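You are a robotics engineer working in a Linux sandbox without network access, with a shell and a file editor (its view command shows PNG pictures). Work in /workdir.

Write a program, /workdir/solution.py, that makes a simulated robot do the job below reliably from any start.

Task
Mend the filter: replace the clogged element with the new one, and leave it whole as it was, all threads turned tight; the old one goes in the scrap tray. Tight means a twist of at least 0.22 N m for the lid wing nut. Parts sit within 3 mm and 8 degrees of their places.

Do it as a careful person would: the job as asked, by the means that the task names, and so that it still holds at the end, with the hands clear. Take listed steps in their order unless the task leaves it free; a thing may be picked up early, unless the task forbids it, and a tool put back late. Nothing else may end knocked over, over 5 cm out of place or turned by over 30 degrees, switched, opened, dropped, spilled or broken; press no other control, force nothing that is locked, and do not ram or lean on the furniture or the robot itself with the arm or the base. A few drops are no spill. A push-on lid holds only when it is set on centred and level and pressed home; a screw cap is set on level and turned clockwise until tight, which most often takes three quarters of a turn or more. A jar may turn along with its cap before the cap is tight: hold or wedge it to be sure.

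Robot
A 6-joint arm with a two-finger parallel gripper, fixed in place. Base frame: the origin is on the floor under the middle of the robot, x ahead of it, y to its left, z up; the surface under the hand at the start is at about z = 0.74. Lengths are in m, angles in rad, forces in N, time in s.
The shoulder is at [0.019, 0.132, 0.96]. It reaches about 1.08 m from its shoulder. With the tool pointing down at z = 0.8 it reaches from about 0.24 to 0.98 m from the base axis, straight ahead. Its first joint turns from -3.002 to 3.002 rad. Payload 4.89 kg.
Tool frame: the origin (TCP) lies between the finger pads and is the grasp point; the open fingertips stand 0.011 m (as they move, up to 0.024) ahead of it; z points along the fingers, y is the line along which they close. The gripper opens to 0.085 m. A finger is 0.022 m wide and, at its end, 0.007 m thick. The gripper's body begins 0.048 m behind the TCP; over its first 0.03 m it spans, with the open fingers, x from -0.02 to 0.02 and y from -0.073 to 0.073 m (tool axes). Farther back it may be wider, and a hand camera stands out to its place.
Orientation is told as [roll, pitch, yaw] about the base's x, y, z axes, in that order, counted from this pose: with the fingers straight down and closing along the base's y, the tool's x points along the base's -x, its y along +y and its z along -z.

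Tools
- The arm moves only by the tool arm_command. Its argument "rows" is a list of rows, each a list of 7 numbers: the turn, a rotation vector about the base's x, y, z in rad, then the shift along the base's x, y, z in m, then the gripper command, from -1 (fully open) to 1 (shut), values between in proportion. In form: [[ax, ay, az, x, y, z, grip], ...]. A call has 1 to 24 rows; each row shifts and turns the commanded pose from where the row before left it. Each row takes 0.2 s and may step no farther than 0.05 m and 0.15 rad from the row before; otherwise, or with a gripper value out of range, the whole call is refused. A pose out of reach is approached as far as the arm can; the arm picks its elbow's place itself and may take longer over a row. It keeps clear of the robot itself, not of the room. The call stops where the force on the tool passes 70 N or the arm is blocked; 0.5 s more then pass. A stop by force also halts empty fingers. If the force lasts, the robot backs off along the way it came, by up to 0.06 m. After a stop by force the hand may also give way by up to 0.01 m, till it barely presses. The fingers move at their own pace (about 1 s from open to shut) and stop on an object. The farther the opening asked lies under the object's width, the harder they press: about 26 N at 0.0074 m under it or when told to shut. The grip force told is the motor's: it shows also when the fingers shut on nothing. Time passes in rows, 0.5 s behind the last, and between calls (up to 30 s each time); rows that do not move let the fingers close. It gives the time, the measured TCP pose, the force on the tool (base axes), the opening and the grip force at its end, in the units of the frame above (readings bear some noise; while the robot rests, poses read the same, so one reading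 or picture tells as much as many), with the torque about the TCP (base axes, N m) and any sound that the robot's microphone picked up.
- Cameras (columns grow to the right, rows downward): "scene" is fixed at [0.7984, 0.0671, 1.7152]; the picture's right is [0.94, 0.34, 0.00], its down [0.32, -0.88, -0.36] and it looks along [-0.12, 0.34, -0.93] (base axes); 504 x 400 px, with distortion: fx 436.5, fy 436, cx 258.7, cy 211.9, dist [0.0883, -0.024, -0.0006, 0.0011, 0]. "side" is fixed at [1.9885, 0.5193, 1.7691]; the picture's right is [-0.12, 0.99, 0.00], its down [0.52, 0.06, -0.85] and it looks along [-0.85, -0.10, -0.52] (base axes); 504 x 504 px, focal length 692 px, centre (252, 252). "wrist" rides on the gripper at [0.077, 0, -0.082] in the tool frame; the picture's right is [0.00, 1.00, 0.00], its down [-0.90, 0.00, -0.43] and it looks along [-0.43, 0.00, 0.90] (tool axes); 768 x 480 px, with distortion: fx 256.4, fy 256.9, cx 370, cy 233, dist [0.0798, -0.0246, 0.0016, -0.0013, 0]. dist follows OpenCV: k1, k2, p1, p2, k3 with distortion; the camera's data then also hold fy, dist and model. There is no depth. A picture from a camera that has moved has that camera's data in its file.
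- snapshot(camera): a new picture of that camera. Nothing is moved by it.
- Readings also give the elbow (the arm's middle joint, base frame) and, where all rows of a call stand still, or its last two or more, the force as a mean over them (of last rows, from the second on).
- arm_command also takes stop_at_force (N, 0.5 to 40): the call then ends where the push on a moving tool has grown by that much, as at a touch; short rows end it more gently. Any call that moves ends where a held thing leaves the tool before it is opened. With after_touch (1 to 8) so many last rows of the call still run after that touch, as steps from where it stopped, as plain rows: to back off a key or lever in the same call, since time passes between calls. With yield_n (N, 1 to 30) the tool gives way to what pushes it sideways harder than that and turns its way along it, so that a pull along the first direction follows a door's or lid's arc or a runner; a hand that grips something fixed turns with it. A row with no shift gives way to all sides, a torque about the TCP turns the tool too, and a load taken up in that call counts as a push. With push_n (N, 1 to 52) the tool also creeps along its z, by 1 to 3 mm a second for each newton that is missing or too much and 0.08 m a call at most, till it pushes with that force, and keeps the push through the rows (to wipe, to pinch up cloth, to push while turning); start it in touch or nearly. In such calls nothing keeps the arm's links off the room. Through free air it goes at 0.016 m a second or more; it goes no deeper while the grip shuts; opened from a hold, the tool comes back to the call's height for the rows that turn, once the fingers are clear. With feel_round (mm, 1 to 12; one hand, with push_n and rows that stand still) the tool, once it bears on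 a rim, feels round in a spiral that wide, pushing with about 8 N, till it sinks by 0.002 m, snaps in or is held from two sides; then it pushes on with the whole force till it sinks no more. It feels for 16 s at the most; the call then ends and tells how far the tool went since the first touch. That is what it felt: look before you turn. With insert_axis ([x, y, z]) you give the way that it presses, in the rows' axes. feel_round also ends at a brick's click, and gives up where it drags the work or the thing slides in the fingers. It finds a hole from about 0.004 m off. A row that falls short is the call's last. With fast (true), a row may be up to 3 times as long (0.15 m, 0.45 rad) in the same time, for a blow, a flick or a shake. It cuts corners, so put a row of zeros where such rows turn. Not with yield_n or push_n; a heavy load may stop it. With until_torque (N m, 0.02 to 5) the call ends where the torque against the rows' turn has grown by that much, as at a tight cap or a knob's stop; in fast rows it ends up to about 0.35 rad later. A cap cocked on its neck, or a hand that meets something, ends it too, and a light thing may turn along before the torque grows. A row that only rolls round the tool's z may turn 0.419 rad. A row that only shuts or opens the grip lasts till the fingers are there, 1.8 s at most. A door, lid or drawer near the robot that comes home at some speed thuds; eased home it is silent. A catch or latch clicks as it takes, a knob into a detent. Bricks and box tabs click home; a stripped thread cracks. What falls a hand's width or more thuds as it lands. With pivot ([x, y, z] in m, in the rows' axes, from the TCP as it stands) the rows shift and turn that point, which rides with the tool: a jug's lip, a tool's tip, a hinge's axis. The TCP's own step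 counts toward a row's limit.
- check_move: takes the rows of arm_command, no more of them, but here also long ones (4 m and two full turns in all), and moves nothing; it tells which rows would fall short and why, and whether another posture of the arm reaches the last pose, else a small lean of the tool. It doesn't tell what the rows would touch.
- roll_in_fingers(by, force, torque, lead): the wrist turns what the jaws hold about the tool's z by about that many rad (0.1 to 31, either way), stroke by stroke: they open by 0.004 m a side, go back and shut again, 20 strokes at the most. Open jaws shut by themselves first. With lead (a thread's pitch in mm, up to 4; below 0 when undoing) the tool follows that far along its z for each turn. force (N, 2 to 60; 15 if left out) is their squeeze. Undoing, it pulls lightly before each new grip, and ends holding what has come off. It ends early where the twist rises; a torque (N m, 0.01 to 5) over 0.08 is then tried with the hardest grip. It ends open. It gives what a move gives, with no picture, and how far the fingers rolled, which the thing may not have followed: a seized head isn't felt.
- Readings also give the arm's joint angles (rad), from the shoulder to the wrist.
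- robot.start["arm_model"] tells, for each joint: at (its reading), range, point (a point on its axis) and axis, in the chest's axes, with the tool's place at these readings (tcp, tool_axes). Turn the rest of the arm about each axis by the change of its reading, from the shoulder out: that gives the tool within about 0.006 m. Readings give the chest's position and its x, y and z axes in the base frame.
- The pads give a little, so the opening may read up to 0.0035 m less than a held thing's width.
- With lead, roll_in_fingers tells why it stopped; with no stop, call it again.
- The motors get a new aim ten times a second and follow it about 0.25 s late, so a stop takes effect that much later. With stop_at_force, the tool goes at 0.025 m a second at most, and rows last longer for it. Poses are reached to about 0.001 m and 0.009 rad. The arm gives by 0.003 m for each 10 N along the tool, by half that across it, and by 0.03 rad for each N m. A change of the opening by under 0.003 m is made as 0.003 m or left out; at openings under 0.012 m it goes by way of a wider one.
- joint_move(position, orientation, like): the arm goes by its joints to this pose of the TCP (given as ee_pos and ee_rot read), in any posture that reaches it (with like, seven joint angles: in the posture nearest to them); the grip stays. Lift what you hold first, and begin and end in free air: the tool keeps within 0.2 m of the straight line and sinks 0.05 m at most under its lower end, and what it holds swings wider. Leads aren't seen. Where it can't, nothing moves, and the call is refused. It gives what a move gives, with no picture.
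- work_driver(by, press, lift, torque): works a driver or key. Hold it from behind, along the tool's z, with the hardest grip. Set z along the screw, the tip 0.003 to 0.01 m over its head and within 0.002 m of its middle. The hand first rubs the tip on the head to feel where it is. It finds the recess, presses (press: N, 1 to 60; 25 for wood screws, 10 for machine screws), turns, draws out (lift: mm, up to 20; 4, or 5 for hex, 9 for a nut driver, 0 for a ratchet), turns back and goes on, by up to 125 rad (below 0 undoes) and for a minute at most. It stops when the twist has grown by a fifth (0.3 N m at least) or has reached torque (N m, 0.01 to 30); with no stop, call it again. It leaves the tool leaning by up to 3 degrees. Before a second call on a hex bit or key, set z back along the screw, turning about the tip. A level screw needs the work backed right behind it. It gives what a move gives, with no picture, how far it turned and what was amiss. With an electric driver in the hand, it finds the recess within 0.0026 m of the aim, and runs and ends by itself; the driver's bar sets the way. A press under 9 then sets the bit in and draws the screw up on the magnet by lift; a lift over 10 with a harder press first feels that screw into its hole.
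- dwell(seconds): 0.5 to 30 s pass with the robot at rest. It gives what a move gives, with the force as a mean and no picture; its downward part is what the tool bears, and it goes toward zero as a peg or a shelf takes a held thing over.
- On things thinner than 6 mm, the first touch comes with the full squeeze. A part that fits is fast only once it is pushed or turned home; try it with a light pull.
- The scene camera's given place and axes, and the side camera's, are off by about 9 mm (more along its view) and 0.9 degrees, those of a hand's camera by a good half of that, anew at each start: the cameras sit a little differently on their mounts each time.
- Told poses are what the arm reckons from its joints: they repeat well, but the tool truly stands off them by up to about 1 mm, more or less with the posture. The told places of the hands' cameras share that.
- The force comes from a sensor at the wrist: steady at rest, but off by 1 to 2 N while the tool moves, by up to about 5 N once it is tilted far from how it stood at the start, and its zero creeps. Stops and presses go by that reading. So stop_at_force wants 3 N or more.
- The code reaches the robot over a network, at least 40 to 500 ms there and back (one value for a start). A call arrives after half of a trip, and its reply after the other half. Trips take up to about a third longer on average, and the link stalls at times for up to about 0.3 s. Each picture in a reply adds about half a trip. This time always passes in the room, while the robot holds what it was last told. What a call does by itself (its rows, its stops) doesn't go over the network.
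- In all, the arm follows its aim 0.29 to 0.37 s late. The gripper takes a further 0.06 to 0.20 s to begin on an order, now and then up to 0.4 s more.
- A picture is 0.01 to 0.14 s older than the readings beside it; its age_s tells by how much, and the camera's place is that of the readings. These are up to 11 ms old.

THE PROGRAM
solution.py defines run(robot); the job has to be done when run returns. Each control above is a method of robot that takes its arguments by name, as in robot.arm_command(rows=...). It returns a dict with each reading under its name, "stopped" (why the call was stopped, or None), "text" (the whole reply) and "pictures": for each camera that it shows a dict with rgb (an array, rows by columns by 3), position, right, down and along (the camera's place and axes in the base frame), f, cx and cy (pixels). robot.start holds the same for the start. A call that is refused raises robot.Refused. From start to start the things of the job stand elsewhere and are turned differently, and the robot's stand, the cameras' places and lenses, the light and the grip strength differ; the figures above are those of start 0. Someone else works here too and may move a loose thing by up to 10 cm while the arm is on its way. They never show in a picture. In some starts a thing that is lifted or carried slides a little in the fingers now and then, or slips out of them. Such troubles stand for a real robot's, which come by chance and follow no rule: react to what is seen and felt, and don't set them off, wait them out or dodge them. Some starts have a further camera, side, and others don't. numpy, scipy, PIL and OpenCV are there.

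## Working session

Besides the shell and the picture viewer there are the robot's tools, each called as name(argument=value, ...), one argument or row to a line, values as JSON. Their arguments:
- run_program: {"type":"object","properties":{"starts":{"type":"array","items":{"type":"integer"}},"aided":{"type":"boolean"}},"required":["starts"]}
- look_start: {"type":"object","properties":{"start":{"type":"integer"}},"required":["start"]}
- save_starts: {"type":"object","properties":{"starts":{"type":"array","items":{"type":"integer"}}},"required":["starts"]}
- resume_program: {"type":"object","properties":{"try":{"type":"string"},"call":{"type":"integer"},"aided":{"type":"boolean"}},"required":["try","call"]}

Start 0 reads:
time: 0.0
ee_pos: [0.4613, 0.2639, 1.1206]
ee_rot: [0.0, -0.002, 0.002]
contact_force: [-0.1, -0.2, 0.1]
moment: [0.03, -0.01, 0.0]
width: 0.0851
grasp_force: 0.1
joint angles: [0.298, -0.072, 0.0, 1.696, 1.627, 1.571, 0.297]
elbow: [0.0289, -0.0019, 1.384]
chest position: [-0.0001, 0.0001, 0.9599]
chest axes: [[1.0, 0.0002, 0.0], [-0.0002, 1.0, 0.0], [0.0, 0.0, 1.0]]
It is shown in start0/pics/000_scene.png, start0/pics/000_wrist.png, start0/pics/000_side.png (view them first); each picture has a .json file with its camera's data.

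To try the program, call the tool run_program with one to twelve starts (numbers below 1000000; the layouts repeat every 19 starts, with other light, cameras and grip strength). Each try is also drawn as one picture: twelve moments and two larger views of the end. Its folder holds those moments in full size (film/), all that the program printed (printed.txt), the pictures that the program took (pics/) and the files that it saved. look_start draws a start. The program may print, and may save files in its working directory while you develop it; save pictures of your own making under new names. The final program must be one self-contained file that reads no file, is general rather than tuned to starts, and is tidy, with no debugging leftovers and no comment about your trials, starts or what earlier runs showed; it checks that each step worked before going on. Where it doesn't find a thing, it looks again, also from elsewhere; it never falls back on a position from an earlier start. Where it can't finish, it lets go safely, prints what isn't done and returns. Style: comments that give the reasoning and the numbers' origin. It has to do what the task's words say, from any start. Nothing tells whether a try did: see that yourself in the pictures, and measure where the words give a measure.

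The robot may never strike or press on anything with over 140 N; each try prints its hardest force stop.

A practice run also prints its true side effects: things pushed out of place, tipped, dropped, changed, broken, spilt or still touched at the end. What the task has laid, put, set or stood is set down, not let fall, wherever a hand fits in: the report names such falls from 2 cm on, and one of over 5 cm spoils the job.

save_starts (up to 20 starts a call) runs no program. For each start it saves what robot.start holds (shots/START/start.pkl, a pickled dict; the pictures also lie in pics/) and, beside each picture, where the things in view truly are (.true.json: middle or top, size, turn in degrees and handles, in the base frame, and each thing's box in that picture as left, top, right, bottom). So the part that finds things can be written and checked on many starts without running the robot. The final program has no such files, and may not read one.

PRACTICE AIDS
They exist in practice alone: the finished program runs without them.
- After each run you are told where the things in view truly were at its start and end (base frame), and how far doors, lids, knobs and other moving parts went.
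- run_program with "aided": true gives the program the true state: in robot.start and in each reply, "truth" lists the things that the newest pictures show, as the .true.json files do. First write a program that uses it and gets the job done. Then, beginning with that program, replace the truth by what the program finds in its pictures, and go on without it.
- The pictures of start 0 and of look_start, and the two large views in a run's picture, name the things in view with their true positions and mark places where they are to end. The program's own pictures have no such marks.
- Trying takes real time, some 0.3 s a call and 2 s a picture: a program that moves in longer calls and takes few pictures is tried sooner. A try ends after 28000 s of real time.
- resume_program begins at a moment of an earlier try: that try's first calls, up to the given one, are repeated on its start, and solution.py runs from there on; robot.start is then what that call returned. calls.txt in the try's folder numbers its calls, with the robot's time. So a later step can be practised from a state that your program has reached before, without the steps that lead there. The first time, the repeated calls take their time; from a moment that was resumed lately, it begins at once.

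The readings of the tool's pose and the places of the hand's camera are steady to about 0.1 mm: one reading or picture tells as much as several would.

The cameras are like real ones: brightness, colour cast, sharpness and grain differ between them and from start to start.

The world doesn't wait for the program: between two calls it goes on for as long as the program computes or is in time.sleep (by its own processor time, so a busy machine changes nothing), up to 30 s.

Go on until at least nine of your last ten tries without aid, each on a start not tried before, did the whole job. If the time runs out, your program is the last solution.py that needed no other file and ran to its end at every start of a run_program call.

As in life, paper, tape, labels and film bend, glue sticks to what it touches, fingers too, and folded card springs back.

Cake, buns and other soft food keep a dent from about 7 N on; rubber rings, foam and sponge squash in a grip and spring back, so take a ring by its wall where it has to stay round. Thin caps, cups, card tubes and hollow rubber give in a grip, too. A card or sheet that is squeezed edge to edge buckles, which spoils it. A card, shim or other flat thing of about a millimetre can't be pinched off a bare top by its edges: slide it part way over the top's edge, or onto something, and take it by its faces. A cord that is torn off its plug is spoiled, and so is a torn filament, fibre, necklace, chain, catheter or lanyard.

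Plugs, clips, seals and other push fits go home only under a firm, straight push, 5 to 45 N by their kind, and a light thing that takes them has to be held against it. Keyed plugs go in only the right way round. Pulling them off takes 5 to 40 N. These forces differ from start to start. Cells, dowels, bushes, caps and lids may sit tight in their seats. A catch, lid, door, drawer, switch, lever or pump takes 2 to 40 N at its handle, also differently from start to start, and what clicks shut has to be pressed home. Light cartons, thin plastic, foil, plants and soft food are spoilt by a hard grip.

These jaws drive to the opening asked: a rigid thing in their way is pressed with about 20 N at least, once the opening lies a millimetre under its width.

```bash
cd /workdir; ls -laR . | head -50; cat start0/pics/*.json
```

```text
.:
total 16
drwxr-xr-x  4 agent agent 4096 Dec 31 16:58 .
drwxr-xr-x 22 root  root  4096 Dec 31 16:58 ..
drwxr-xr-x  2 agent agent 4096 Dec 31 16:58 pics
drwxr-xr-x  3 agent agent 4096 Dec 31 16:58 start0

./pics:
total 8
drwxr-xr-x 2 agent agent 4096 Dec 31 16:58 .
drwxr-xr-x 4 agent agent 4096 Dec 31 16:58 ..

./start0:
total 12
drwxr-xr-x 3 agent agent 4096 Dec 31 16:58 .
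drwxr-xr-x 4 agent agent 4096 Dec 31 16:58 ..
drwxr-xr-x 2 agent agent 4096 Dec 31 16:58 pics

./start0/pics:
total 1224
drwxr-xr-x 2 agent agent   4096 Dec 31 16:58 .
drwxr-xr-x 3 agent agent   4096 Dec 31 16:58 ..
-rw-r--r-- 1 agent agent    274 Jan  1  1970 000_scene.json
-rw-r--r-- 1 agent agent 333053 Jan  1  1970 000_scene.png
-rw-r--r-- 1 agent agent    198 Jan  1  1970 000_side.json
-rw-r--r-- 1 agent agent 316286 Jan  1  1970 000_side.png
-rw-r--r-- 1 agent agent    274 Jan  1  1970 000_wrist.json
-rw-r--r-- 1 agent agent 574115 Jan  1  1970 000_wrist.png
{"position": [0.7984, 0.0671, 1.7152], "right": [0.9398, 0.3416, 0.0], "down": [0.3185, -0.8761, -0.362], "along": [-0.1237, 0.3402, -0.9322], "f": 436.5, "cx": 258.7, "cy": 211.9, "fy": 436.0, "dist": [0.0883, -0.024, -0.0006, 0.0011, 0], "model": "radial", "age_s": 0.036}{"position": [1.9885, 0.5193, 1.7691], "right": [-0.1153, 0.9933, 0.0], "down": [0.5158, 0.0598, -0.8546], "along": [-0.8489, -0.0985, -0.5192], "f": 692.4, "cx": 252.0, "cy": 252.0, "age_s": 0.034}{"position": [0.3843, 0.2638, 1.2028], "right": [0.0008, 1.0, 0.0004], "down": [0.9026, -0.0009, 0.4305], "along": [0.4305, 0.0001, -0.9026], "f": 256.4, "cx": 370.0, "cy": 233.0, "fy": 256.9, "dist": [0.0798, -0.0246, 0.0016, -0.0013, 0], "model": "radial", "age_s": 0.039}
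```

View /workdir/start0/pics/000_scene.png

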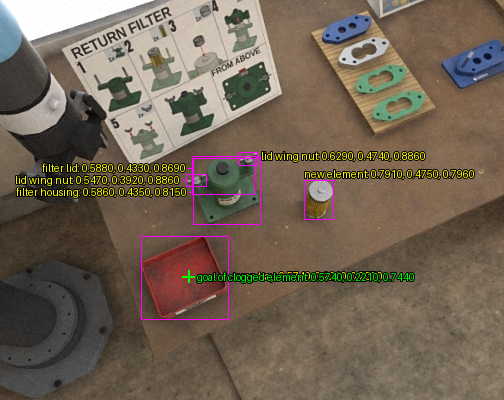

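View /workdir/start0/pics/000_wrist.png

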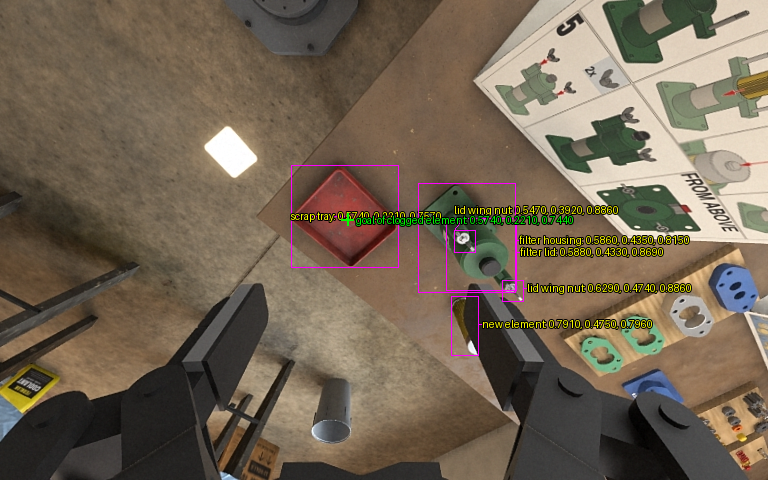

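View /workdir/start0/pics/000_side.png

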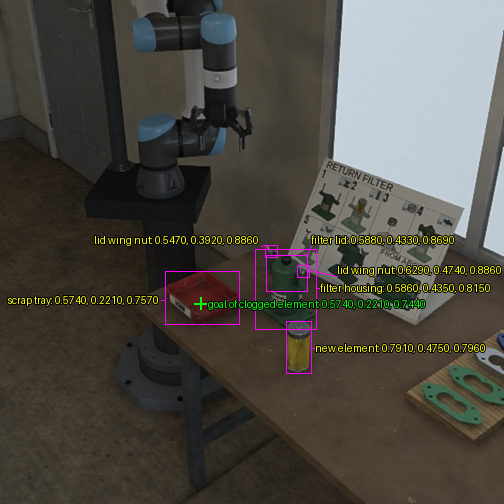

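save_starts(
  starts=[0,1,2,3,4,5,6,7,8,9,10,11,12,13,14,15,16,17,18],
)

```text
shots/0: start.pkl, pics/000_scene.true.json, pics/000_wrist.true.json, pics/000_side.true.json
shots/1: start.pkl, pics/000_scene.true.json, pics/000_wrist.true.json, pics/000_side.true.json
shots/2: start.pkl, pics/000_scene.true.json, pics/000_wrist.true.json, pics/000_side.true.json
shots/3: start.pkl, pics/000_scene.true.json, pics/000_wrist.true.json, pics/000_side.true.json
shots/4: start.pkl, pics/000_scene.true.json, pics/000_wrist.true.json, pics/000_side.true.json
shots/5: start.pkl, pics/000_scene.true.json, pics/000_wrist.true.json, pics/000_side.true.json
shots/6: start.pkl, pics/000_scene.true.json, pics/000_wrist.true.json, pics/000_side.true.json
shots/7: start.pkl, pics/000_scene.true.json, pics/000_wrist.true.json, pics/000_side.true.json
shots/8: start.pkl, pics/000_scene.true.json, pics/000_wrist.true.json, pics/000_side.true.json
shots/9: start.pkl, pics/000_scene.true.json, pics/000_wrist.true.json, pics/000_side.true.json
shots/10: start.pkl, pics/000_scene.true.json, pics/000_wrist.true.json, pics/000_side.true.json
shots/11: start.pkl, pics/000_scene.true.json, pics/000_wrist.true.json, pics/000_side.true.json
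shots/12: start.pkl, pics/000_scene.true.json, pics/000_wrist.true.json, pics/000_side.true.json
shots/13: start.pkl, pics/000_scene.true.json, pics/000_wrist.true.json, pics/000_side.true.json
shots/14: start.pkl, pics/000_scene.true.json, pics/000_wrist.true.json, pics/000_side.true.json
shots/15: start.pkl, pics/000_scene.true.json, pics/000_wrist.true.json, pics/000_side.true.json
shots/16: start.pkl, pics/000_scene.true.json, pics/000_wrist.true.json, pics/000_side.true.json
shots/17: start.pkl, pics/000_scene.true.json, pics/000_wrist.true.json, pics/000_side.true.json
shots/18: start.pkl, pics/000_scene.true.json, pics/000_wrist.true.json, pics/000_side.true.json
```

```bash
cd /workdir; ls -R shots | head -40; nproc; free -g; python3 -c "import cv2,scipy,numpy,sys;print(cv2.__version__,scipy.__version__,numpy.__version__,sys.version)"; pip list 2>/dev/null
```

```text
shots:
0
1
10
11
12
13
14
15
16
17
18
2
3
4
5
6
7
8
9

shots/0:
pics
start.pkl

shots/0/pics:
000_scene.json
000_scene.png
000_scene.true.json
000_side.json
000_side.png
000_side.true.json
000_wrist.json
000_wrist.png
000_wrist.true.json

shots/1:
pics
start.pkl

2
               total        used        free      shared  buff/cache   available
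Mem:               3           0           3           0           0           3
Swap:              0           0           0
4.12.0 1.16.1 2.3.5 3.13.15 (main, Aug  5 2026, 12:25:43) [GCC 15.3.0]
```

```bash
cd /workdir; cat shots/0/pics/000_scene.true.json; echo; python3 -c "
import pickle,numpy as np
s=pickle.load(open('shots/0/start.pkl','rb'))
for k,v in s.items():
    if k=='pictures':
        for c,p in v.items(): print(c,{a:(b.shape if hasattr(b,'shape') and a=='rgb' else b) for a,b in p.items()})
    else: print(k,v)
"
python3 -c "
from PIL import Image
import numpy as np
ims=[Image.open(f'shots/{i}/pics/000_scene.png') for i in range(19)]
print([i.size for i in ims])
W=Image.new('RGB',(504*4,400*3))
for i in range(12): W.paste(ims[i],((i%4)*504,(i//4)*400))
W.save('m1.png')
W=Image.new('RGB',(504*4,400*2))
for i in range(12,19): W.paste(ims[i],(((i-12)%4)*504,((i-12)//4)*400))
W.save('m2.png')
"
```

```text
{"time_s": 0.0, "things": [{"name": "new element", "centre": [0.791, 0.475, 0.796], "size": [0.05, 0.049, 0.112], "yaw": 159.0, "tilt": 0, "foot_top_z": [0.74, 0.852], "box": [304, 180, 333, 219]}, {"name": "filter lid", "centre": [0.588, 0.433, 0.869], "size": [0.138, 0.068, 0.058], "yaw": 45.0, "tilt": 0, "foot_top_z": [0.84, 0.898], "box": [192, 158, 254, 194]}, {"name": "lid wing nut", "centre": [0.547, 0.392, 0.886], "size": [0.04, 0.017, 0.021], "yaw": 45.0, "tilt": 0, "foot_top_z": [0.876, 0.897], "box": [186, 174, 206, 186]}, {"name": "lid wing nut", "centre": [0.629, 0.474, 0.886], "size": [0.04, 0.017, 0.021], "yaw": 45.0, "tilt": 0, "foot_top_z": [0.876, 0.897], "box": [239, 152, 257, 165]}, {"name": "scrap", "top": [0.574, 0.221, 0.744], "size": [0.144, 0.124], "yaw": 45.0}, {"name": "scrap tray", "centre": [0.574, 0.221, 0.757], "size": [0.15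, 0.13, 0.035], "yaw": 45.0, "tilt": 0, "foot_top_z": [0.74, 0.775], "box": [141, 236, 228, 319]}, {"name": "filter housing", "centre": [0.586, 0.435, 0.815], "size": [0.14, 0.098, 0.151], "yaw": 45.0, "tilt": 0, "foot_top_z": [0.74, 0.89], "box": [193, 156, 260, 224]}]}
stopped None
text time: 0.0
ee_pos: [0.4613, 0.2639, 1.1206]
ee_rot: [0.0, -0.002, 0.002]
contact_force: [-0.1, -0.2, 0.1]
moment: [0.03, -0.01, 0.0]
width: 0.0851
grasp_force: 0.1
joint angles: [0.298, -0.072, 0.0, 1.696, 1.627, 1.571, 0.297]
elbow: [0.0289, -0.0019, 1.384]
chest position: [-0.0001, 0.0001, 0.9599]
chest axes: [[1.0, 0.0002, 0.0], [-0.0002, 1.0, 0.0], [0.0, 0.0, 1.0]]
time 0.0
ee_pos [0.4613, 0.2639, 1.1206]
ee_rot [0.0, -0.002, 0.002]
contact_force [-0.1, -0.2, 0.1]
moment [0.03, -0.01, 0.0]
width 0.0851
grasp_force 0.1
joint angles [0.298, -0.072, 0.0, 1.696, 1.627, 1.571, 0.297]
elbow [0.0289, -0.0019, 1.384]
chest position [-0.0001, 0.0001, 0.9599]
chest axes [[1.0, 0.0002, 0.0], [-0.0002, 1.0, 0.0], [0.0, 0.0, 1.0]]
scene {'position': array([0.7984, 0.0671, 1.7152]), 'right': array([0.9398, 0.3416, 0.    ]), 'down': array([ 0.3185, -0.8761, -0.362 ]), 'along': array([-0.1237,  0.3402, -0.9322]), 'f': 436.5, 'cx': 258.7, 'cy': 211.9, 'fy': 436.0, 'dist': array([ 0.0883, -0.024 , -0.0006,  0.0011,  0.    ]), 'model': 'radial', 'age_s': 0.036, 'rgb': (400, 504, 3)}
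wrist {'position': array([0.3843, 0.2638, 1.2028]), 'right': array([8.e-04, 1.e+00, 4.e-04]), 'down': array([ 9.026e-01, -9.000e-04,  4.305e-01]), 'along': array([ 4.305e-01,  1.000e-04, -9.026e-01]), 'f': 256.4, 'cx': 370.0, 'cy': 233.0, 'fy': 256.9, 'dist': array([ 0.0798, -0.0246,  0.0016, -0.0013,  0.    ]), 'model': 'radial', 'age_s': 0.039, 'rgb': (480, 768, 3)}
side {'position': array([1.9885, 0.5193, 1.7691]), 'right': array([-0.1153,  0.9933,  0.    ]), 'down': array([ 0.5158,  0.0598, -0.8546]), 'along': array([-0.8489, -0.0985, -0.5192]), 'f': 692.4, 'cx': 252.0, 'cy': 252.0, 'age_s': 0.034, 'rgb': (504, 504, 3)}
arm_model {'at': [0.29845, -0.07191, 0.0, 1.69663, 1.62577, 1.57097, 0.29723], 'range': [[-2.96706, 2.96706], [-1.65806, 1.95477], [0.0, 0.0], [0.03491, 2.86234], [-1.15192, 4.76475], [-2.96706, 2.96706], [-3.05433, 3.05433]], 'point': [[0.06, 0.0, 0.0], [0.0194, 0.1319, 0.0], [0.0194, 0.1319, 0.0], [0.0288, -0.0023, 0.4239], [0.4029, 0.1128, 0.4028], [0.3655, 0.2342, 0.4028], [0.4612, 0.2636, 0.3029]], 'axis': [[0.0, 0.0, 1.0], [-0.2941, 0.9558, 0.0], [0.0, 0.0, 0.0], [-0.2941, 0.9558, 0.0], [0.2941, -0.9558, 0.0], [-0.9558, -0.2941, -0.0011], [0.0011, 0.0002, -1.0]], 'slides': [False, False, False, False, False, False, False], 'tcp': [0.4614, 0.2637, 0.1608], 'tool_axes': [[-1.0, -0.0012, -0.0011], [-0.0012, 1.0, 0.0002], [0.0011, 0.0002, -1.0]]}
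[(504, 400), (504, 400), (504, 400), (504, 400), (504, 400), (504, 400), (504, 400), (504, 400), (504, 400), (504, 400), (504, 400), (504, 400), (504, 400), (504, 400), (504, 400), (504, 400), (504, 400), (504, 400), (504, 400)]
```

View /workdir/m1.png

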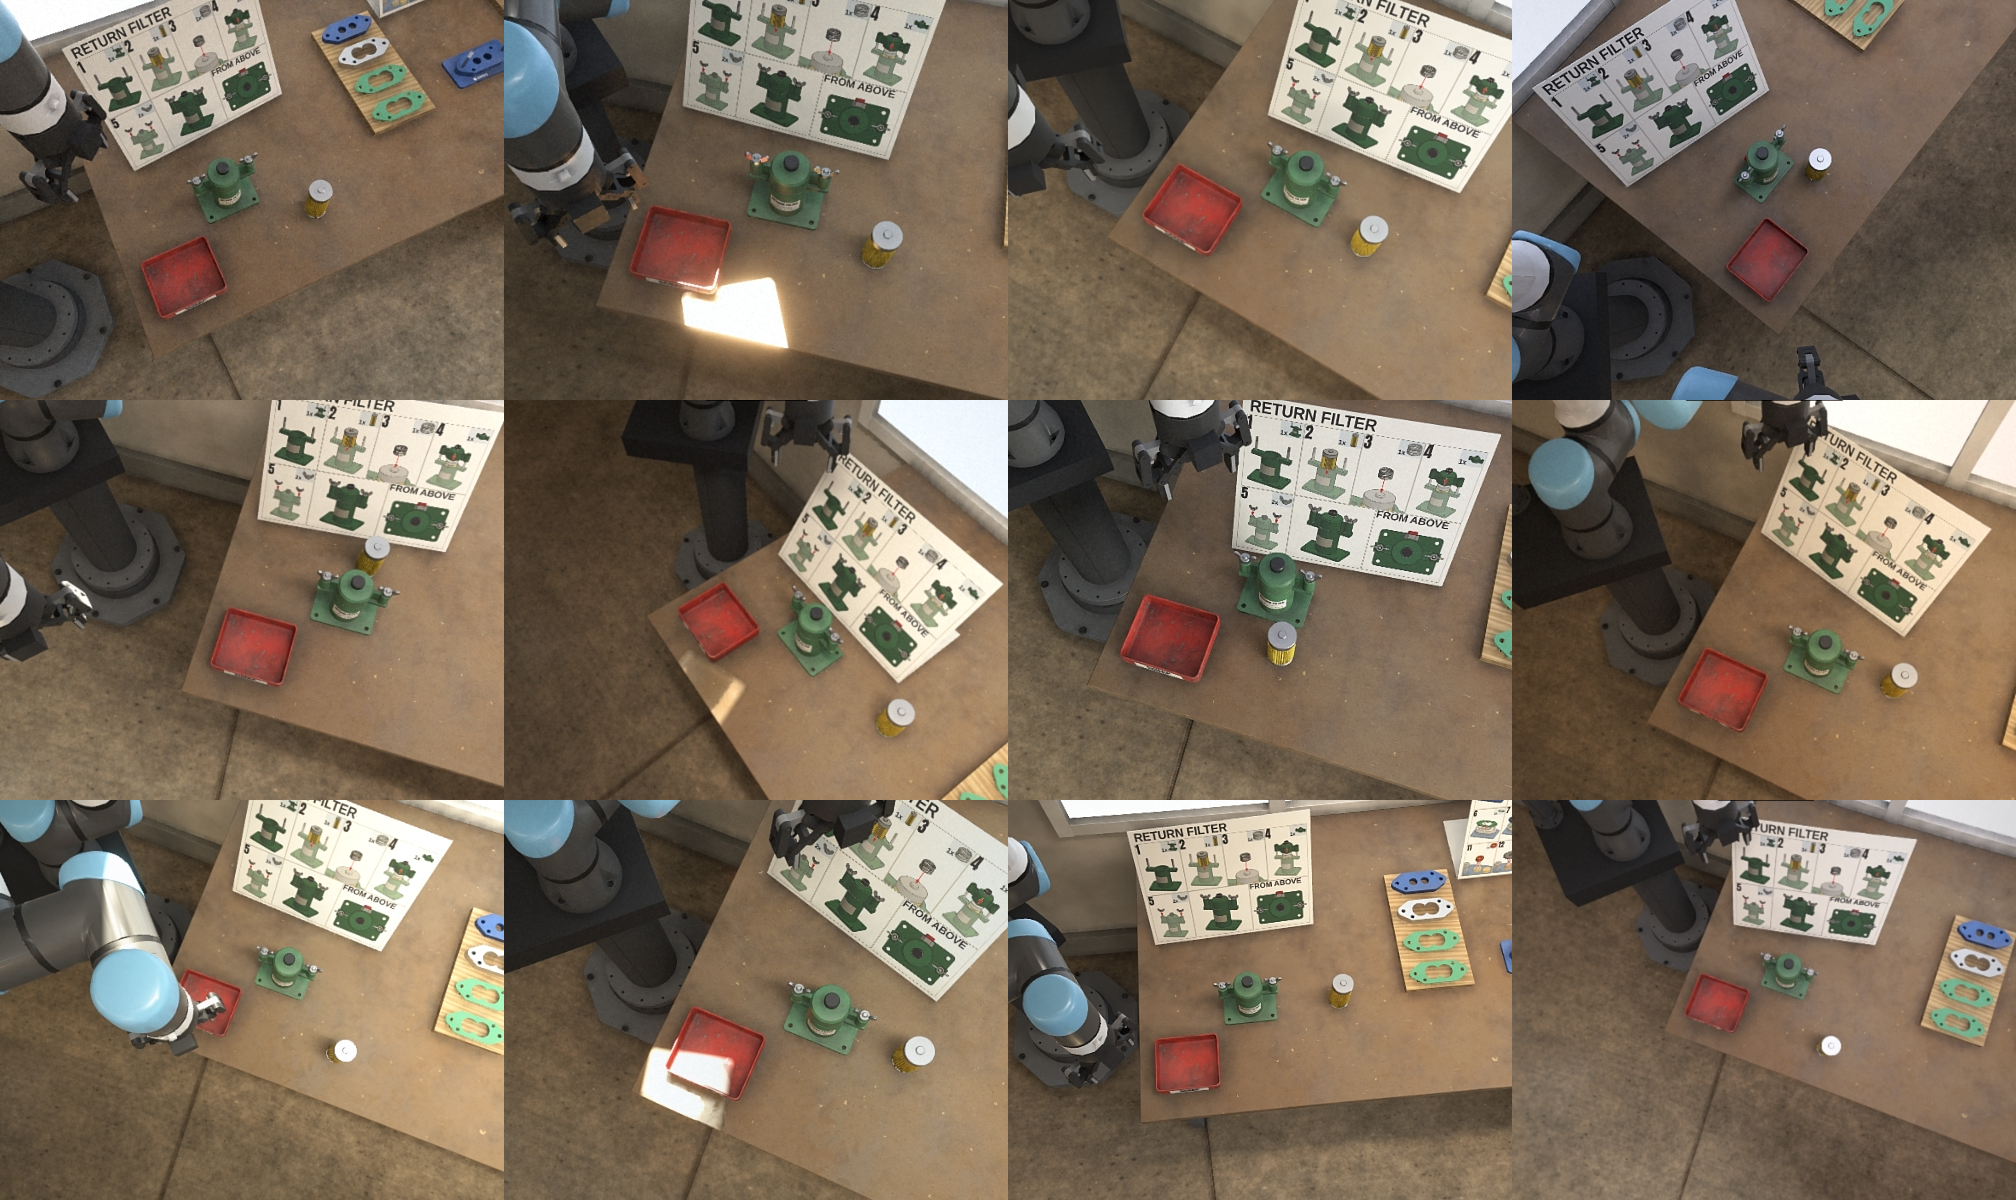

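View /workdir/m2.png

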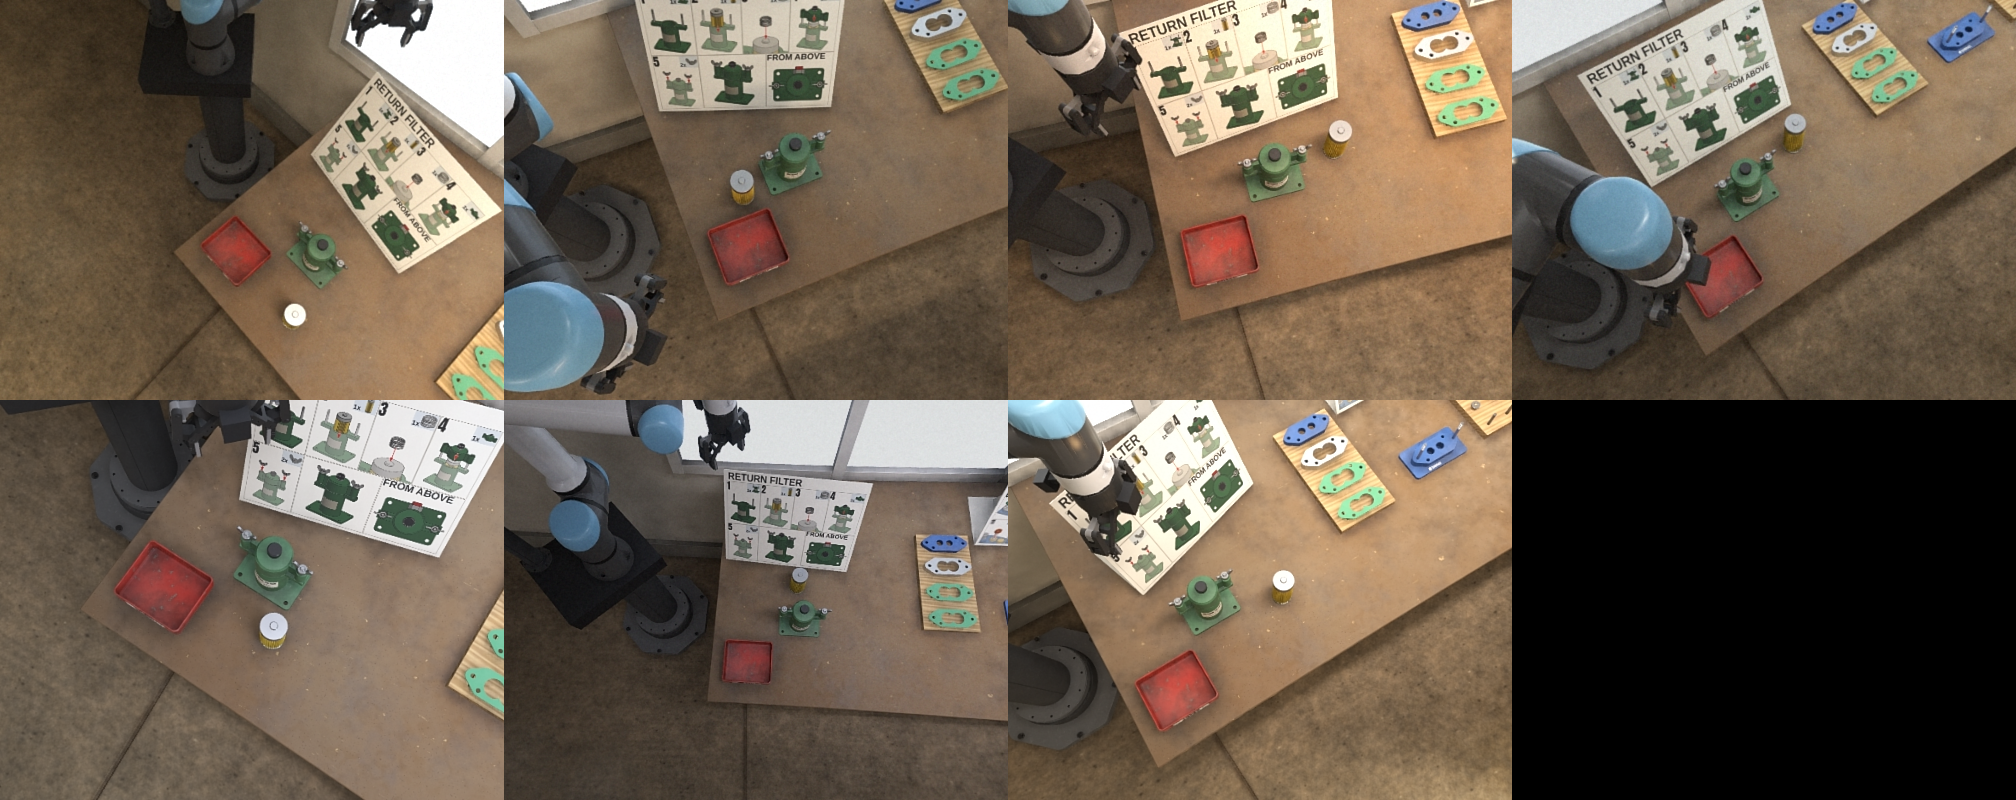

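```bash
cd /workdir; cat > tab.py <<'E'
import pickle,json,numpy as np,glob,sys
for i in range(19):
    s=pickle.load(open(f'shots/{i}/start.pkl','rb'))
    T={}
    for f in glob.glob(f'shots/{i}/pics/*.true.json'):
        for t in json.load(open(f))['things']:
            T.setdefault(t['name'],[])
            c=t.get('centre',t.get('top'))
            if not any(c==u.get('centre',u.get('top')) for u in T[t['name']]): T[t['name']].append(t)
    h=T['filter housing'][0]; l=T['filter lid'][0]
    a=np.radians(h['yaw']); R=np.array([[np.cos(a),np.sin(a)],[-np.sin(a),np.cos(a)]])
    rel=lambda t:np.round(R@(np.array(t['centre'][:2])-l['centre'][:2]),3)
    print(i,'ee',s['ee_pos'],s['ee_rot'],'H',h['centre'],h['yaw'],h['foot_top_z'],'r %.2f'%np.hypot(*h['centre'][:2]),'el',rel(T['new element'][0]),'tray',rel(T['scrap tray'][0]),T['scrap tray'][0]['yaw'],'nuts',[(list(rel(n)),n['yaw']) for n in T['lid wing nut']].__repr__().replace('np.float64',''), list(T.keys()) if len(T)!=6 else '')
    print('     ',h['size'],l['size'],T['new element'][0]['size'],T['lid wing nut'][0]['size'],T['scrap tray'][0]['size'],s['joint angles'],s['chest position'])
E
python3 tab.py
```

```text
0 ee [0.4613, 0.2639, 1.1206] [0.0, -0.002, 0.002] H [0.586, 0.435, 0.815] 45.0 [0.74, 0.89] r 0.73 el [ 0.173 -0.114] tray [-0.16 -0.14] 45.0 nuts [([(-0.058), (-0.0)], 45.0), ([(0.058), (-0.0)], 45.0)] 
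      [0.14, 0.098, 0.151] [0.138, 0.068, 0.058] [0.05, 0.049, 0.112] [0.04, 0.017, 0.021] [0.15, 0.13, 0.035] [0.298, -0.072, 0.0, 1.696, 1.627, 1.571, 0.297] [-0.0001, 0.0001, 0.9599]
1 ee [0.5586, -0.0483, 1.0566] [0.0, -0.002, 0.0] H [0.551, 0.258, 0.815] 45.0 [0.74, 0.89] r 0.61 el [ 0.176 -0.071] tray [-0.16 -0.14] 45.0 nuts [([(-0.058), (0.0)], 45.0), ([(0.058), (0.0)], 45.0)] 
      [0.14, 0.098, 0.151] [0.138, 0.068, 0.058] [0.05, 0.049, 0.112] [0.04, 0.017, 0.021] [0.15, 0.13, 0.035] [-0.368, 0.0, 0.0, 1.792, 1.794, 1.571, -0.368] [0.0, 0.0, 0.96]Traceback (most recent call last):
  File "/workdir/tab.py", line 10, in <module>
    h=T['filter housing'][0]; l=T['filter lid'][0]
      ~^^^^^^^^^^^^^^^^^^
KeyError: 'filter housing'
```

```bash
cd /workdir; ls shots/2/pics; cat shots/2/pics/*.true.json; for i in $(seq 0 18); do echo $i $(ls shots/$i/pics | tr '\n' ' '); done
```

```text
000_scene.json
000_scene.png
000_scene.true.json
000_side.json
000_side.png
000_side.true.json
000_wrist.json
000_wrist.png
000_wrist.true.json
{"time_s": 0.0, "things": [{"name": "new element", "centre": [0.685, 0.487, 0.796], "size": [0.05, 0.049, 0.112], "yaw": 68.0, "tilt": 0, "foot_top_z": [0.74, 0.852], "box": [342, 215, 381, 258]}, {"name": "filter lid", "centre": [0.553, 0.397, 0.869], "size": [0.138, 0.068, 0.058], "yaw": 45.0, "tilt": 0, "foot_top_z": [0.84, 0.898], "box": [262, 149, 333, 196]}, {"name": "lid wing nut", "centre": [0.512, 0.356, 0.886], "size": [0.04, 0.017, 0.021], "yaw": 45.0, "tilt": 0, "foot_top_z": [0.876, 0.897], "box": [259, 141, 280, 156]}, {"name": "lid wing nut", "centre": [0.594, 0.439, 0.886], "size": [0.04, 0.017, 0.021], "yaw": 45.0, "tilt": 0, "foot_top_z": [0.876, 0.897], "box": [317, 172, 339, 186]}, {"name": "scrap", "top": [0.539, 0.185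, 0.744], "size": [0.144, 0.124], "yaw": 45.0}, {"name": "scrap tray", "centre": [0.539, 0.185, 0.757], "size": [0.15, 0.13, 0.035], "yaw": 45.0, "tilt": 0, "foot_top_z": [0.74, 0.775], "box": [134, 164, 234, 257]}]}{"time_s": 0.0, "things": [{"name": "new element", "centre": [0.685, 0.487, 0.796], "size": [0.05, 0.049, 0.112], "yaw": 68.0, "tilt": 0, "foot_top_z": [0.74, 0.852], "box": [312, 339, 345, 399]}, {"name": "filter lid", "centre": [0.553, 0.397, 0.869], "size": [0.138, 0.068, 0.058], "yaw": 45.0, "tilt": 0, "foot_top_z": [0.84, 0.898], "box": [280, 252, 323, 312]}, {"name": "lid wing nut", "centre": [0.512, 0.356, 0.886], "size": [0.04, 0.017, 0.021], "yaw": 45.0, "tilt": 0, "foot_top_z": [0.876, 0.897], "box": [280, 240, 292, 257]}, {"name": "lid wing nut", "centre": [0.594, 0.439, 0.886], "size": [0.04, 0.017, 0.021], "yaw": 45.0, "tilt": 0, "foot_top_z": [0.876, 0.897], "box": [311, 280, 325, 298]}, {"name": "scrap", "top": [0.539, 0.185, 0.744], "size": [0.144, 0.124], "yaw": 45.0}, {"name": "scrap tray", "centre": [0.539, 0.185, 0.757], "size": [0.15, 0.13, 0.035], "yaw": 45.0, "tilt": 0, "foot_top_z": [0.74, 0.775], "box": [156, 250, 243, 326]}]}{"time_s": 0.0, "things": [{"name": "new element", "centre": [0.685, 0.487, 0.796], "size": [0.05, 0.049, 0.112], "yaw": 68.0, "tilt": 0, "foot_top_z": [0.74, 0.852], "box": [601, 207, 699, 263]}, {"name": "filter lid", "centre": [0.553, 0.397, 0.869], "size": [0.138, 0.068, 0.058], "yaw": 45.0, "tilt": 0, "foot_top_z": [0.84, 0.898], "box": [626, 107, 720, 201]}, {"name": "lid wing nut", "centre": [0.512, 0.356, 0.886], "size": [0.04, 0.017, 0.021], "yaw": 45.0, "tilt": 0, "foot_top_z": [0.876, 0.897], "box": [660, 103, 696, 135]}, {"name": "lid wing nut", "centre": [0.594, 0.439, 0.886], "size": [0.04, 0.017, 0.021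], "yaw": 45.0, "tilt": 0, "foot_top_z": [0.876, 0.897], "box": [695, 183, 728, 211]}, {"name": "scrap", "top": [0.539, 0.185, 0.744], "size": [0.144, 0.124], "yaw": 45.0}, {"name": "scrap tray", "centre": [0.539, 0.185, 0.757], "size": [0.15, 0.13, 0.035], "yaw": 45.0, "tilt": 0, "foot_top_z": [0.74, 0.775], "box": [403, 58, 534, 197]}]}0 000_scene.json 000_scene.png 000_scene.true.json 000_side.json 000_side.png 000_side.true.json 000_wrist.json 000_wrist.png 000_wrist.true.json
1 000_scene.json 000_scene.png 000_scene.true.json 000_side.json 000_side.png 000_side.true.json 000_wrist.json 000_wrist.png 000_wrist.true.json
2 000_scene.json 000_scene.png 000_scene.true.json 000_side.json 000_side.png 000_side.true.json 000_wrist.json 000_wrist.png 000_wrist.true.json
3 000_scene.json 000_scene.png 000_scene.true.json 000_side.json 000_side.png 000_side.true.json 000_wrist.json 000_wrist.png 000_wrist.true.json
4 000_scene.json 000_scene.png 000_scene.true.json 000_side.json 000_side.png 000_side.true.json 000_wrist.json 000_wrist.png 000_wrist.true.json
5 000_scene.json 000_scene.png 000_scene.true.json 000_side.json 000_side.png 000_side.true.json 000_wrist.json 000_wrist.png 000_wrist.true.json
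6 000_scene.json 000_scene.png 000_scene.true.json 000_side.json 000_side.png 000_side.true.json 000_wrist.json 000_wrist.png 000_wrist.true.json
7 000_scene.json 000_scene.png 000_scene.true.json 000_side.json 000_side.png 000_side.true.json 000_wrist.json 000_wrist.png 000_wrist.true.json
8 000_scene.json 000_scene.png 000_scene.true.json 000_side.json 000_side.png 000_side.true.json 000_wrist.json 000_wrist.png 000_wrist.true.json
9 000_scene.json 000_scene.png 000_scene.true.json 000_side.json 000_side.png 000_side.true.json 000_wrist.json 000_wrist.png 000_wrist.true.json
10 000_scene.json 000_scene.png 000_scene.true.json 000_side.json 000_side.png 000_side.true.json 000_wrist.json 000_wrist.png 000_wrist.true.json
11 000_scene.json 000_scene.png 000_scene.true.json 000_side.json 000_side.png 000_side.true.json 000_wrist.json 000_wrist.png 000_wrist.true.json
12 000_scene.json 000_scene.png 000_scene.true.json 000_side.json 000_side.png 000_side.true.json 000_wrist.json 000_wrist.png 000_wrist.true.json
13 000_scene.json 000_scene.png 000_scene.true.json 000_side.json 000_side.png 000_side.true.json 000_wrist.json 000_wrist.png 000_wrist.true.json
14 000_scene.json 000_scene.png 000_scene.true.json 000_side.json 000_side.png 000_side.true.json 000_wrist.json 000_wrist.png 000_wrist.true.json
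15 000_scene.json 000_scene.png 000_scene.true.json 000_side.json 000_side.png 000_side.true.json 000_wrist.json 000_wrist.png 000_wrist.true.json
16 000_scene.json 000_scene.png 000_scene.true.json 000_side.json 000_side.png 000_side.true.json 000_wrist.json 000_wrist.png 000_wrist.true.json
17 000_scene.json 000_scene.png 000_scene.true.json 000_side.json 000_side.png 000_side.true.json 000_wrist.json 000_wrist.png 000_wrist.true.json
18 000_scene.json 000_scene.png 000_scene.true.json 000_side.json 000_side.png 000_side.true.json 000_wrist.json 000_wrist.png 000_wrist.true.json
```

```bash
cd /workdir; sed -i "s/h=T\['filter housing'\]\[0\]; l=T\['filter lid'\]\[0\]/l=T['filter lid'][0]; h=T.get('filter housing',[l])[0]/" tab.py; python3 tab.py
```

```text
0 ee [0.4613, 0.2639, 1.1206] [0.0, -0.002, 0.002] H [0.586, 0.435, 0.815] 45.0 [0.74, 0.89] r 0.73 el [ 0.173 -0.114] tray [-0.16 -0.14] 45.0 nuts [([(-0.058), (-0.0)], 45.0), ([(0.058), (-0.0)], 45.0)] 
      [0.14, 0.098, 0.151] [0.138, 0.068, 0.058] [0.05, 0.049, 0.112] [0.04, 0.017, 0.021] [0.15, 0.13, 0.035] [0.298, -0.072, 0.0, 1.696, 1.627, 1.571, 0.297] [-0.0001, 0.0001, 0.9599]
1 ee [0.5586, -0.0483, 1.0566] [0.0, -0.002, 0.0] H [0.551, 0.258, 0.815] 45.0 [0.74, 0.89] r 0.61 el [ 0.176 -0.071] tray [-0.16 -0.14] 45.0 nuts [([(-0.058), (0.0)], 45.0), ([(0.058), (0.0)], 45.0)] 
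      [0.14, 0.098, 0.151] [0.138, 0.068, 0.058] [0.05, 0.049, 0.112] [0.04, 0.017, 0.021] [0.15, 0.13, 0.035] [-0.368, 0.0, 0.0, 1.792, 1.794, 1.571, -0.368] [0.0, 0.0, 0.96]
2 ee [0.5829, 0.035, 1.1062] [-0.002, -0.004, 0.002] H [0.553, 0.397, 0.869] 45.0 [0.84, 0.898] r 0.68 el [ 0.157 -0.03 ] tray [-0.16 -0.14] 45.0 nuts [([(-0.058), (-0.0)], 45.0), ([(0.059), (0.001)], 45.0)] ['new element', 'filter lid', 'lid wing nut', 'scrap', 'scrap tray']
      [0.138, 0.068, 0.058] [0.138, 0.068, 0.058] [0.05, 0.049, 0.112] [0.04, 0.017, 0.021] [0.15, 0.13, 0.035] [-0.192, 0.037, 0.0, 1.63, 1.67, 1.573, -0.192] [0.0001, -0.0001, 0.96]
3 ee [0.578, -0.1085, 1.0831] [0.0, 0.0, 0.0] H [0.553, 0.327, 0.869] 45.0 [0.84, 0.898] r 0.64 el [ 0.078 -0.098] tray [-0.16 -0.14] 45.0 nuts [([(-0.058), (-0.0)], 45.0), ([(0.058), (0.0)], 45.0)] ['new element', 'filter lid', 'lid wing nut', 'scrap', 'scrap tray']
      [0.138, 0.068, 0.058] [0.138, 0.068, 0.058] [0.05, 0.049, 0.112] [0.04, 0.017, 0.021] [0.15, 0.13, 0.035] [-0.463, 0.058, 0.0, 1.665, 1.723, 1.571, -0.463] [0.0, 0.0001, 0.9599]Traceback (most recent call last):
  File "/workdir/tab.py", line 13, in <module>
    print(i,'ee',s['ee_pos'],s['ee_rot'],'H',h['centre'],h['yaw'],h['foot_top_z'],'r %.2f'%np.hypot(*h['centre'][:2]),'el',rel(T['new element'][0]),'tray',rel(T['scrap tray'][0]),T['scrap tray'][0]['yaw'],'nuts',[(list(rel(n)),n['yaw']) for n in T['lid wing nut']].__repr__().replace('np.float64',''), list(T.keys()) if len(T)!=6 else '')
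                                                                                                                                                               ~^^^^^^^^^^^^^^
KeyError: 'scrap tray'
```

```bash
cd /workdir; cat > tab.py <<'E'
import pickle,json,numpy as np,glob,sys
for i in range(19):
    s=pickle.load(open(f'shots/{i}/start.pkl','rb'))
    T={}
    for f in glob.glob(f'shots/{i}/pics/*.true.json'):
        for t in json.load(open(f))['things']:
            T.setdefault(t['name'],[])
            c=t.get('centre',t.get('top'))
            if not any(c==u.get('centre',u.get('top')) for u in T[t['name']]): T[t['name']].append(t)
    l=T['filter lid'][0]
    a=np.radians(l['yaw']); R=np.array([[np.cos(a),np.sin(a)],[-np.sin(a),np.cos(a)]])
    rel=lambda t:np.round(R@(np.array(t.get('centre',t.get('top'))[:2])-l['centre'][:2]),3).tolist()
    print(i,'ee',s['ee_pos'],'L',l['centre'],l['yaw'],'r %.2f'%np.hypot(*l['centre'][:2]),'el',rel(T['new element'][0]),'tray',[rel(t) for t in T.get('scrap',[])],'nuts',[n['yaw'] for n in T['lid wing nut']], s['chest position'], s['arm_model']['point'][0],list(s['pictures']))
E
python3 tab.py
```

```text
0 ee [0.4613, 0.2639, 1.1206] L [0.588, 0.433, 0.869] 45.0 r 0.73 el [0.173, -0.114] tray [[-0.16, -0.14]] nuts [45.0, 45.0] [-0.0001, 0.0001, 0.9599] [0.06, 0.0, 0.0] ['scene', 'wrist', 'side']
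1 ee [0.5586, -0.0483, 1.0566] L [0.553, 0.256, 0.869] 45.0 r 0.61 el [0.176, -0.071] tray [[-0.16, -0.14]] nuts [45.0, 45.0] [0.0, 0.0, 0.96] [0.06, 0.0, 0.0] ['scene', 'wrist', 'side']
2 ee [0.5829, 0.035, 1.1062] L [0.553, 0.397, 0.869] 45.0 r 0.68 el [0.157, -0.03] tray [[-0.16, -0.14]] nuts [45.0, 45.0] [0.0001, -0.0001, 0.96] [0.06, 0.0, 0.0] ['scene', 'wrist', 'side']
3 ee [0.578, -0.1085, 1.0831] L [0.553, 0.327, 0.869] 45.0 r 0.64 el [0.078, -0.098] tray [[-0.16, -0.14]] nuts [45.0, 45.0] [0.0, 0.0001, 0.9599] [0.06, 0.0, 0.0] ['scene', 'wrist', 'side']
4 ee [0.6089, -0.0958, 1.1115] L [0.694, 0.398, 0.869] 45.0 r 0.80 el [0.025, 0.104] tray [[-0.161, -0.141]] nuts [45.0, 45.0] [0.0003, 0.0, 0.96] [0.06, 0.0, 0.0] ['scene', 'wrist', 'side']
5 ee [0.4706, 0.2954, 1.0953] L [0.659, 0.362, 0.869] 45.0 r 0.75 el [0.237, 0.016] tray [[-0.16, -0.14]] nuts [45.0, 45.0] [-0.0001, -0.0001, 0.9599] [0.06, 0.0, 0.0] ['scene', 'wrist', 'side']
6 ee [0.523, 0.2017, 1.1211] L [0.588, 0.291, 0.869] 45.0 r 0.66 el [0.042, -0.104] tray [[-0.16, -0.14]] nuts [45.0, 45.0] [-0.0, -0.0001, 0.9602] [0.06, 0.0, 0.0] ['scene', 'wrist', 'side']
7 ee [0.2167, 0.388, 1.0664] L [0.518, 0.362, 0.869] 45.0 r 0.63 el [0.163, 0.017] tray [[-0.161, -0.139]] nuts [45.0, 45.0] [0.0, -0.0001, 0.9601] [0.06, 0.0, 0.0] ['scene', 'wrist', 'side']
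8 ee [0.5929, 0.1147, 1.0773] L [0.518, 0.362, 0.869] 45.0 r 0.63 el [0.189, -0.141] tray [[-0.161, -0.139]] nuts [45.0, 45.0] [0.0002, 0.0001, 0.96] [0.06, 0.0, 0.0] ['scene', 'wrist', 'side']
9 ee [0.3434, 0.3523, 1.1302] L [0.482, 0.327, 0.869] 45.0 r 0.58 el [0.165, -0.011] tray [[-0.16, -0.14]] nuts [45.0, 45.0] [0.0001, 0.0001, 0.9599] [0.06, 0.0, 0.0] ['scene', 'wrist', 'side']
10 ee [0.6152, -0.0377, 1.0549] L [0.659, 0.291, 0.869] 45.0 r 0.72 el [0.223, -0.007] tray [[-0.16, -0.14]] nuts [45.0, 45.0] [-0.0002, -0.0001, 0.9601] [0.06, 0.0, 0.0] ['scene', 'wrist', 'side']
11 ee [0.3909, 0.2131, 1.0731] L [0.624, 0.256, 0.869] 45.0 r 0.67 el [0.17, -0.153] tray [[-0.16, -0.14]] nuts [45.0, 45.0] [-0.0001, 0.0001, 0.9599] [0.06, 0.0, 0.0] ['scene', 'wrist', 'side']
12 ee [0.2994, 0.424, 1.1133] L [0.694, 0.327, 0.869] 45.0 r 0.77 el [0.068, -0.154] tray [[-0.16, -0.14]] nuts [45.0, 45.0] [0.0002, 0.0002, 0.9598] [0.06, 0.0, 0.0] ['scene', 'wrist', 'side']
13 ee [0.5515, -0.099, 1.0917] L [0.624, 0.327, 0.869] 45.0 r 0.70 el [-0.127, -0.019] tray [[-0.16, -0.14]] nuts [45.0, 45.0] [0.0002, 0.0002, 0.9599] [0.06, 0.0, 0.0] ['scene', 'wrist', 'side']
14 ee [0.3636, 0.2414, 1.0804] L [0.588, 0.362, 0.869] 45.0 r 0.69 el [0.157, 0.033] tray [[-0.16, -0.14]] nuts [45.0, 45.0] [0.0001, 0.0001, 0.9599] [0.06, 0.0, 0.0] ['scene', 'wrist', 'side']
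15 ee [0.5601, 0.0115, 1.0803] L [0.588, 0.291, 0.869] 45.0 r 0.66 el [0.17, 0.052] tray [[-0.16, -0.14]] nuts [45.0, 45.0] [-0.0, -0.0001, 0.9598] [0.06, 0.0, 0.0] ['scene', 'wrist', 'side']
16 ee [0.546, 0.2073, 1.1326] L [0.624, 0.256, 0.869] 45.0 r 0.67 el [0.068, -0.105] tray [[-0.16, -0.14]] nuts [45.0, 45.0] [-0.0, 0.0001, 0.96] [0.06, 0.0, 0.0] ['scene', 'wrist', 'side']
17 ee [0.2031, 0.4167, 1.0662] L [0.624, 0.327, 0.869] 45.0 r 0.70 el [-0.011, 0.126] tray [[-0.16, -0.14]] nuts [45.0, 45.0] [0.0001, -0.0001, 0.96] [0.06, 0.0, 0.0] ['scene', 'wrist', 'side']
18 ee [0.5121, 0.2689, 1.092] L [0.624, 0.256, 0.869] 45.0 r 0.67 el [0.17, -0.066] tray [[-0.16, -0.14]] nuts [45.0, 45.0] [0.0, -0.0001, 0.96] [0.06, 0.0, 0.0] ['scene', 'wrist', 'side']
```

```bash
cd /workdir; cat > solution.py <<'E'
import numpy as np, pickle, time
from scipy.spatial.transform import Rotation as Rot
R0=np.diag([-1.,1,-1])
def rot_of(r): return Rot.from_euler('xyz',r['ee_rot']).as_matrix()@R0
def Rz(a): return Rot.from_rotvec([0,0,a]).as_matrix()
class A:
    def __init__(s,robot):
        s.r=robot; s.last=robot.start; s.p=np.array(s.last['ee_pos']); s.R=rot_of(s.last); s.g=-1
    def go(s,p,R=None,**k):
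        R=s.R if R is None else R
        d=np.array(p)-s.p; w=Rot.from_matrix(R@s.R.T).as_rotvec()
        n=int(max(1,np.ceil(np.linalg.norm(d)/0.04),np.ceil(np.linalg.norm(w)/0.14)))
        rows=[[*(w/n),*(d/n),s.g]]*n
        rows=[[float(x) for x in r] for r in rows]
        for i in range(0,n,24):
            s.last=s.r.arm_command(rows=rows[i:i+24],**k)
            print(s.last['text'],list(s.last['pictures']) if 'pictures' in s.last else None)
        s.p=np.array(p,float); s.R=R
        print('want',p)
def run(robot):
    a=A(robot)
    T={t['name']:t for t in robot.start['truth']}
    print(robot.start['truth'])
    c=np.array(T['filter lid']['centre']); yaw=np.radians(T['filter lid']['yaw'])
    H=Rz(yaw)
    # board
    def camgo(cp,yw,pitch):
        R=Rz(yw)@Rot.from_rotvec([0,-pitch,0]).as_matrix()@R0
        a.go(cp-R@np.array([0.077,0,-0.082]),R)
        r=robot.snapshot(camera='wrist'); print(r['text'], r.keys())
    c0=np.array([c[0],c[1],0])
    camgo(c0+H@[-0.0,0.02,1.10],yaw+np.pi/2,0.3)
    camgo(c0+H@[-0.10,0.08,1.06],yaw+np.pi/2,0.3)
    camgo(c0+H@[0.08,0.08,1.06],yaw+np.pi/2,0.3)
    camgo(c0+H@[0.0,-0.08,1.06],yaw+np.pi/2,0.0)
    camgo(c0+H@[0.0,-0.077,1.01],yaw+np.pi/2,0.0)
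    camgo(c0+H@[0.0,-0.077,1.05],yaw+np.pi/2,0.0)
    camgo(c0+H@[-0.08,-0.0,1.05],yaw,0.0)
    camgo(c0+H@[-0.135,-0.0,1.01],yaw,0.0)
E
```

```text
(no output)
```

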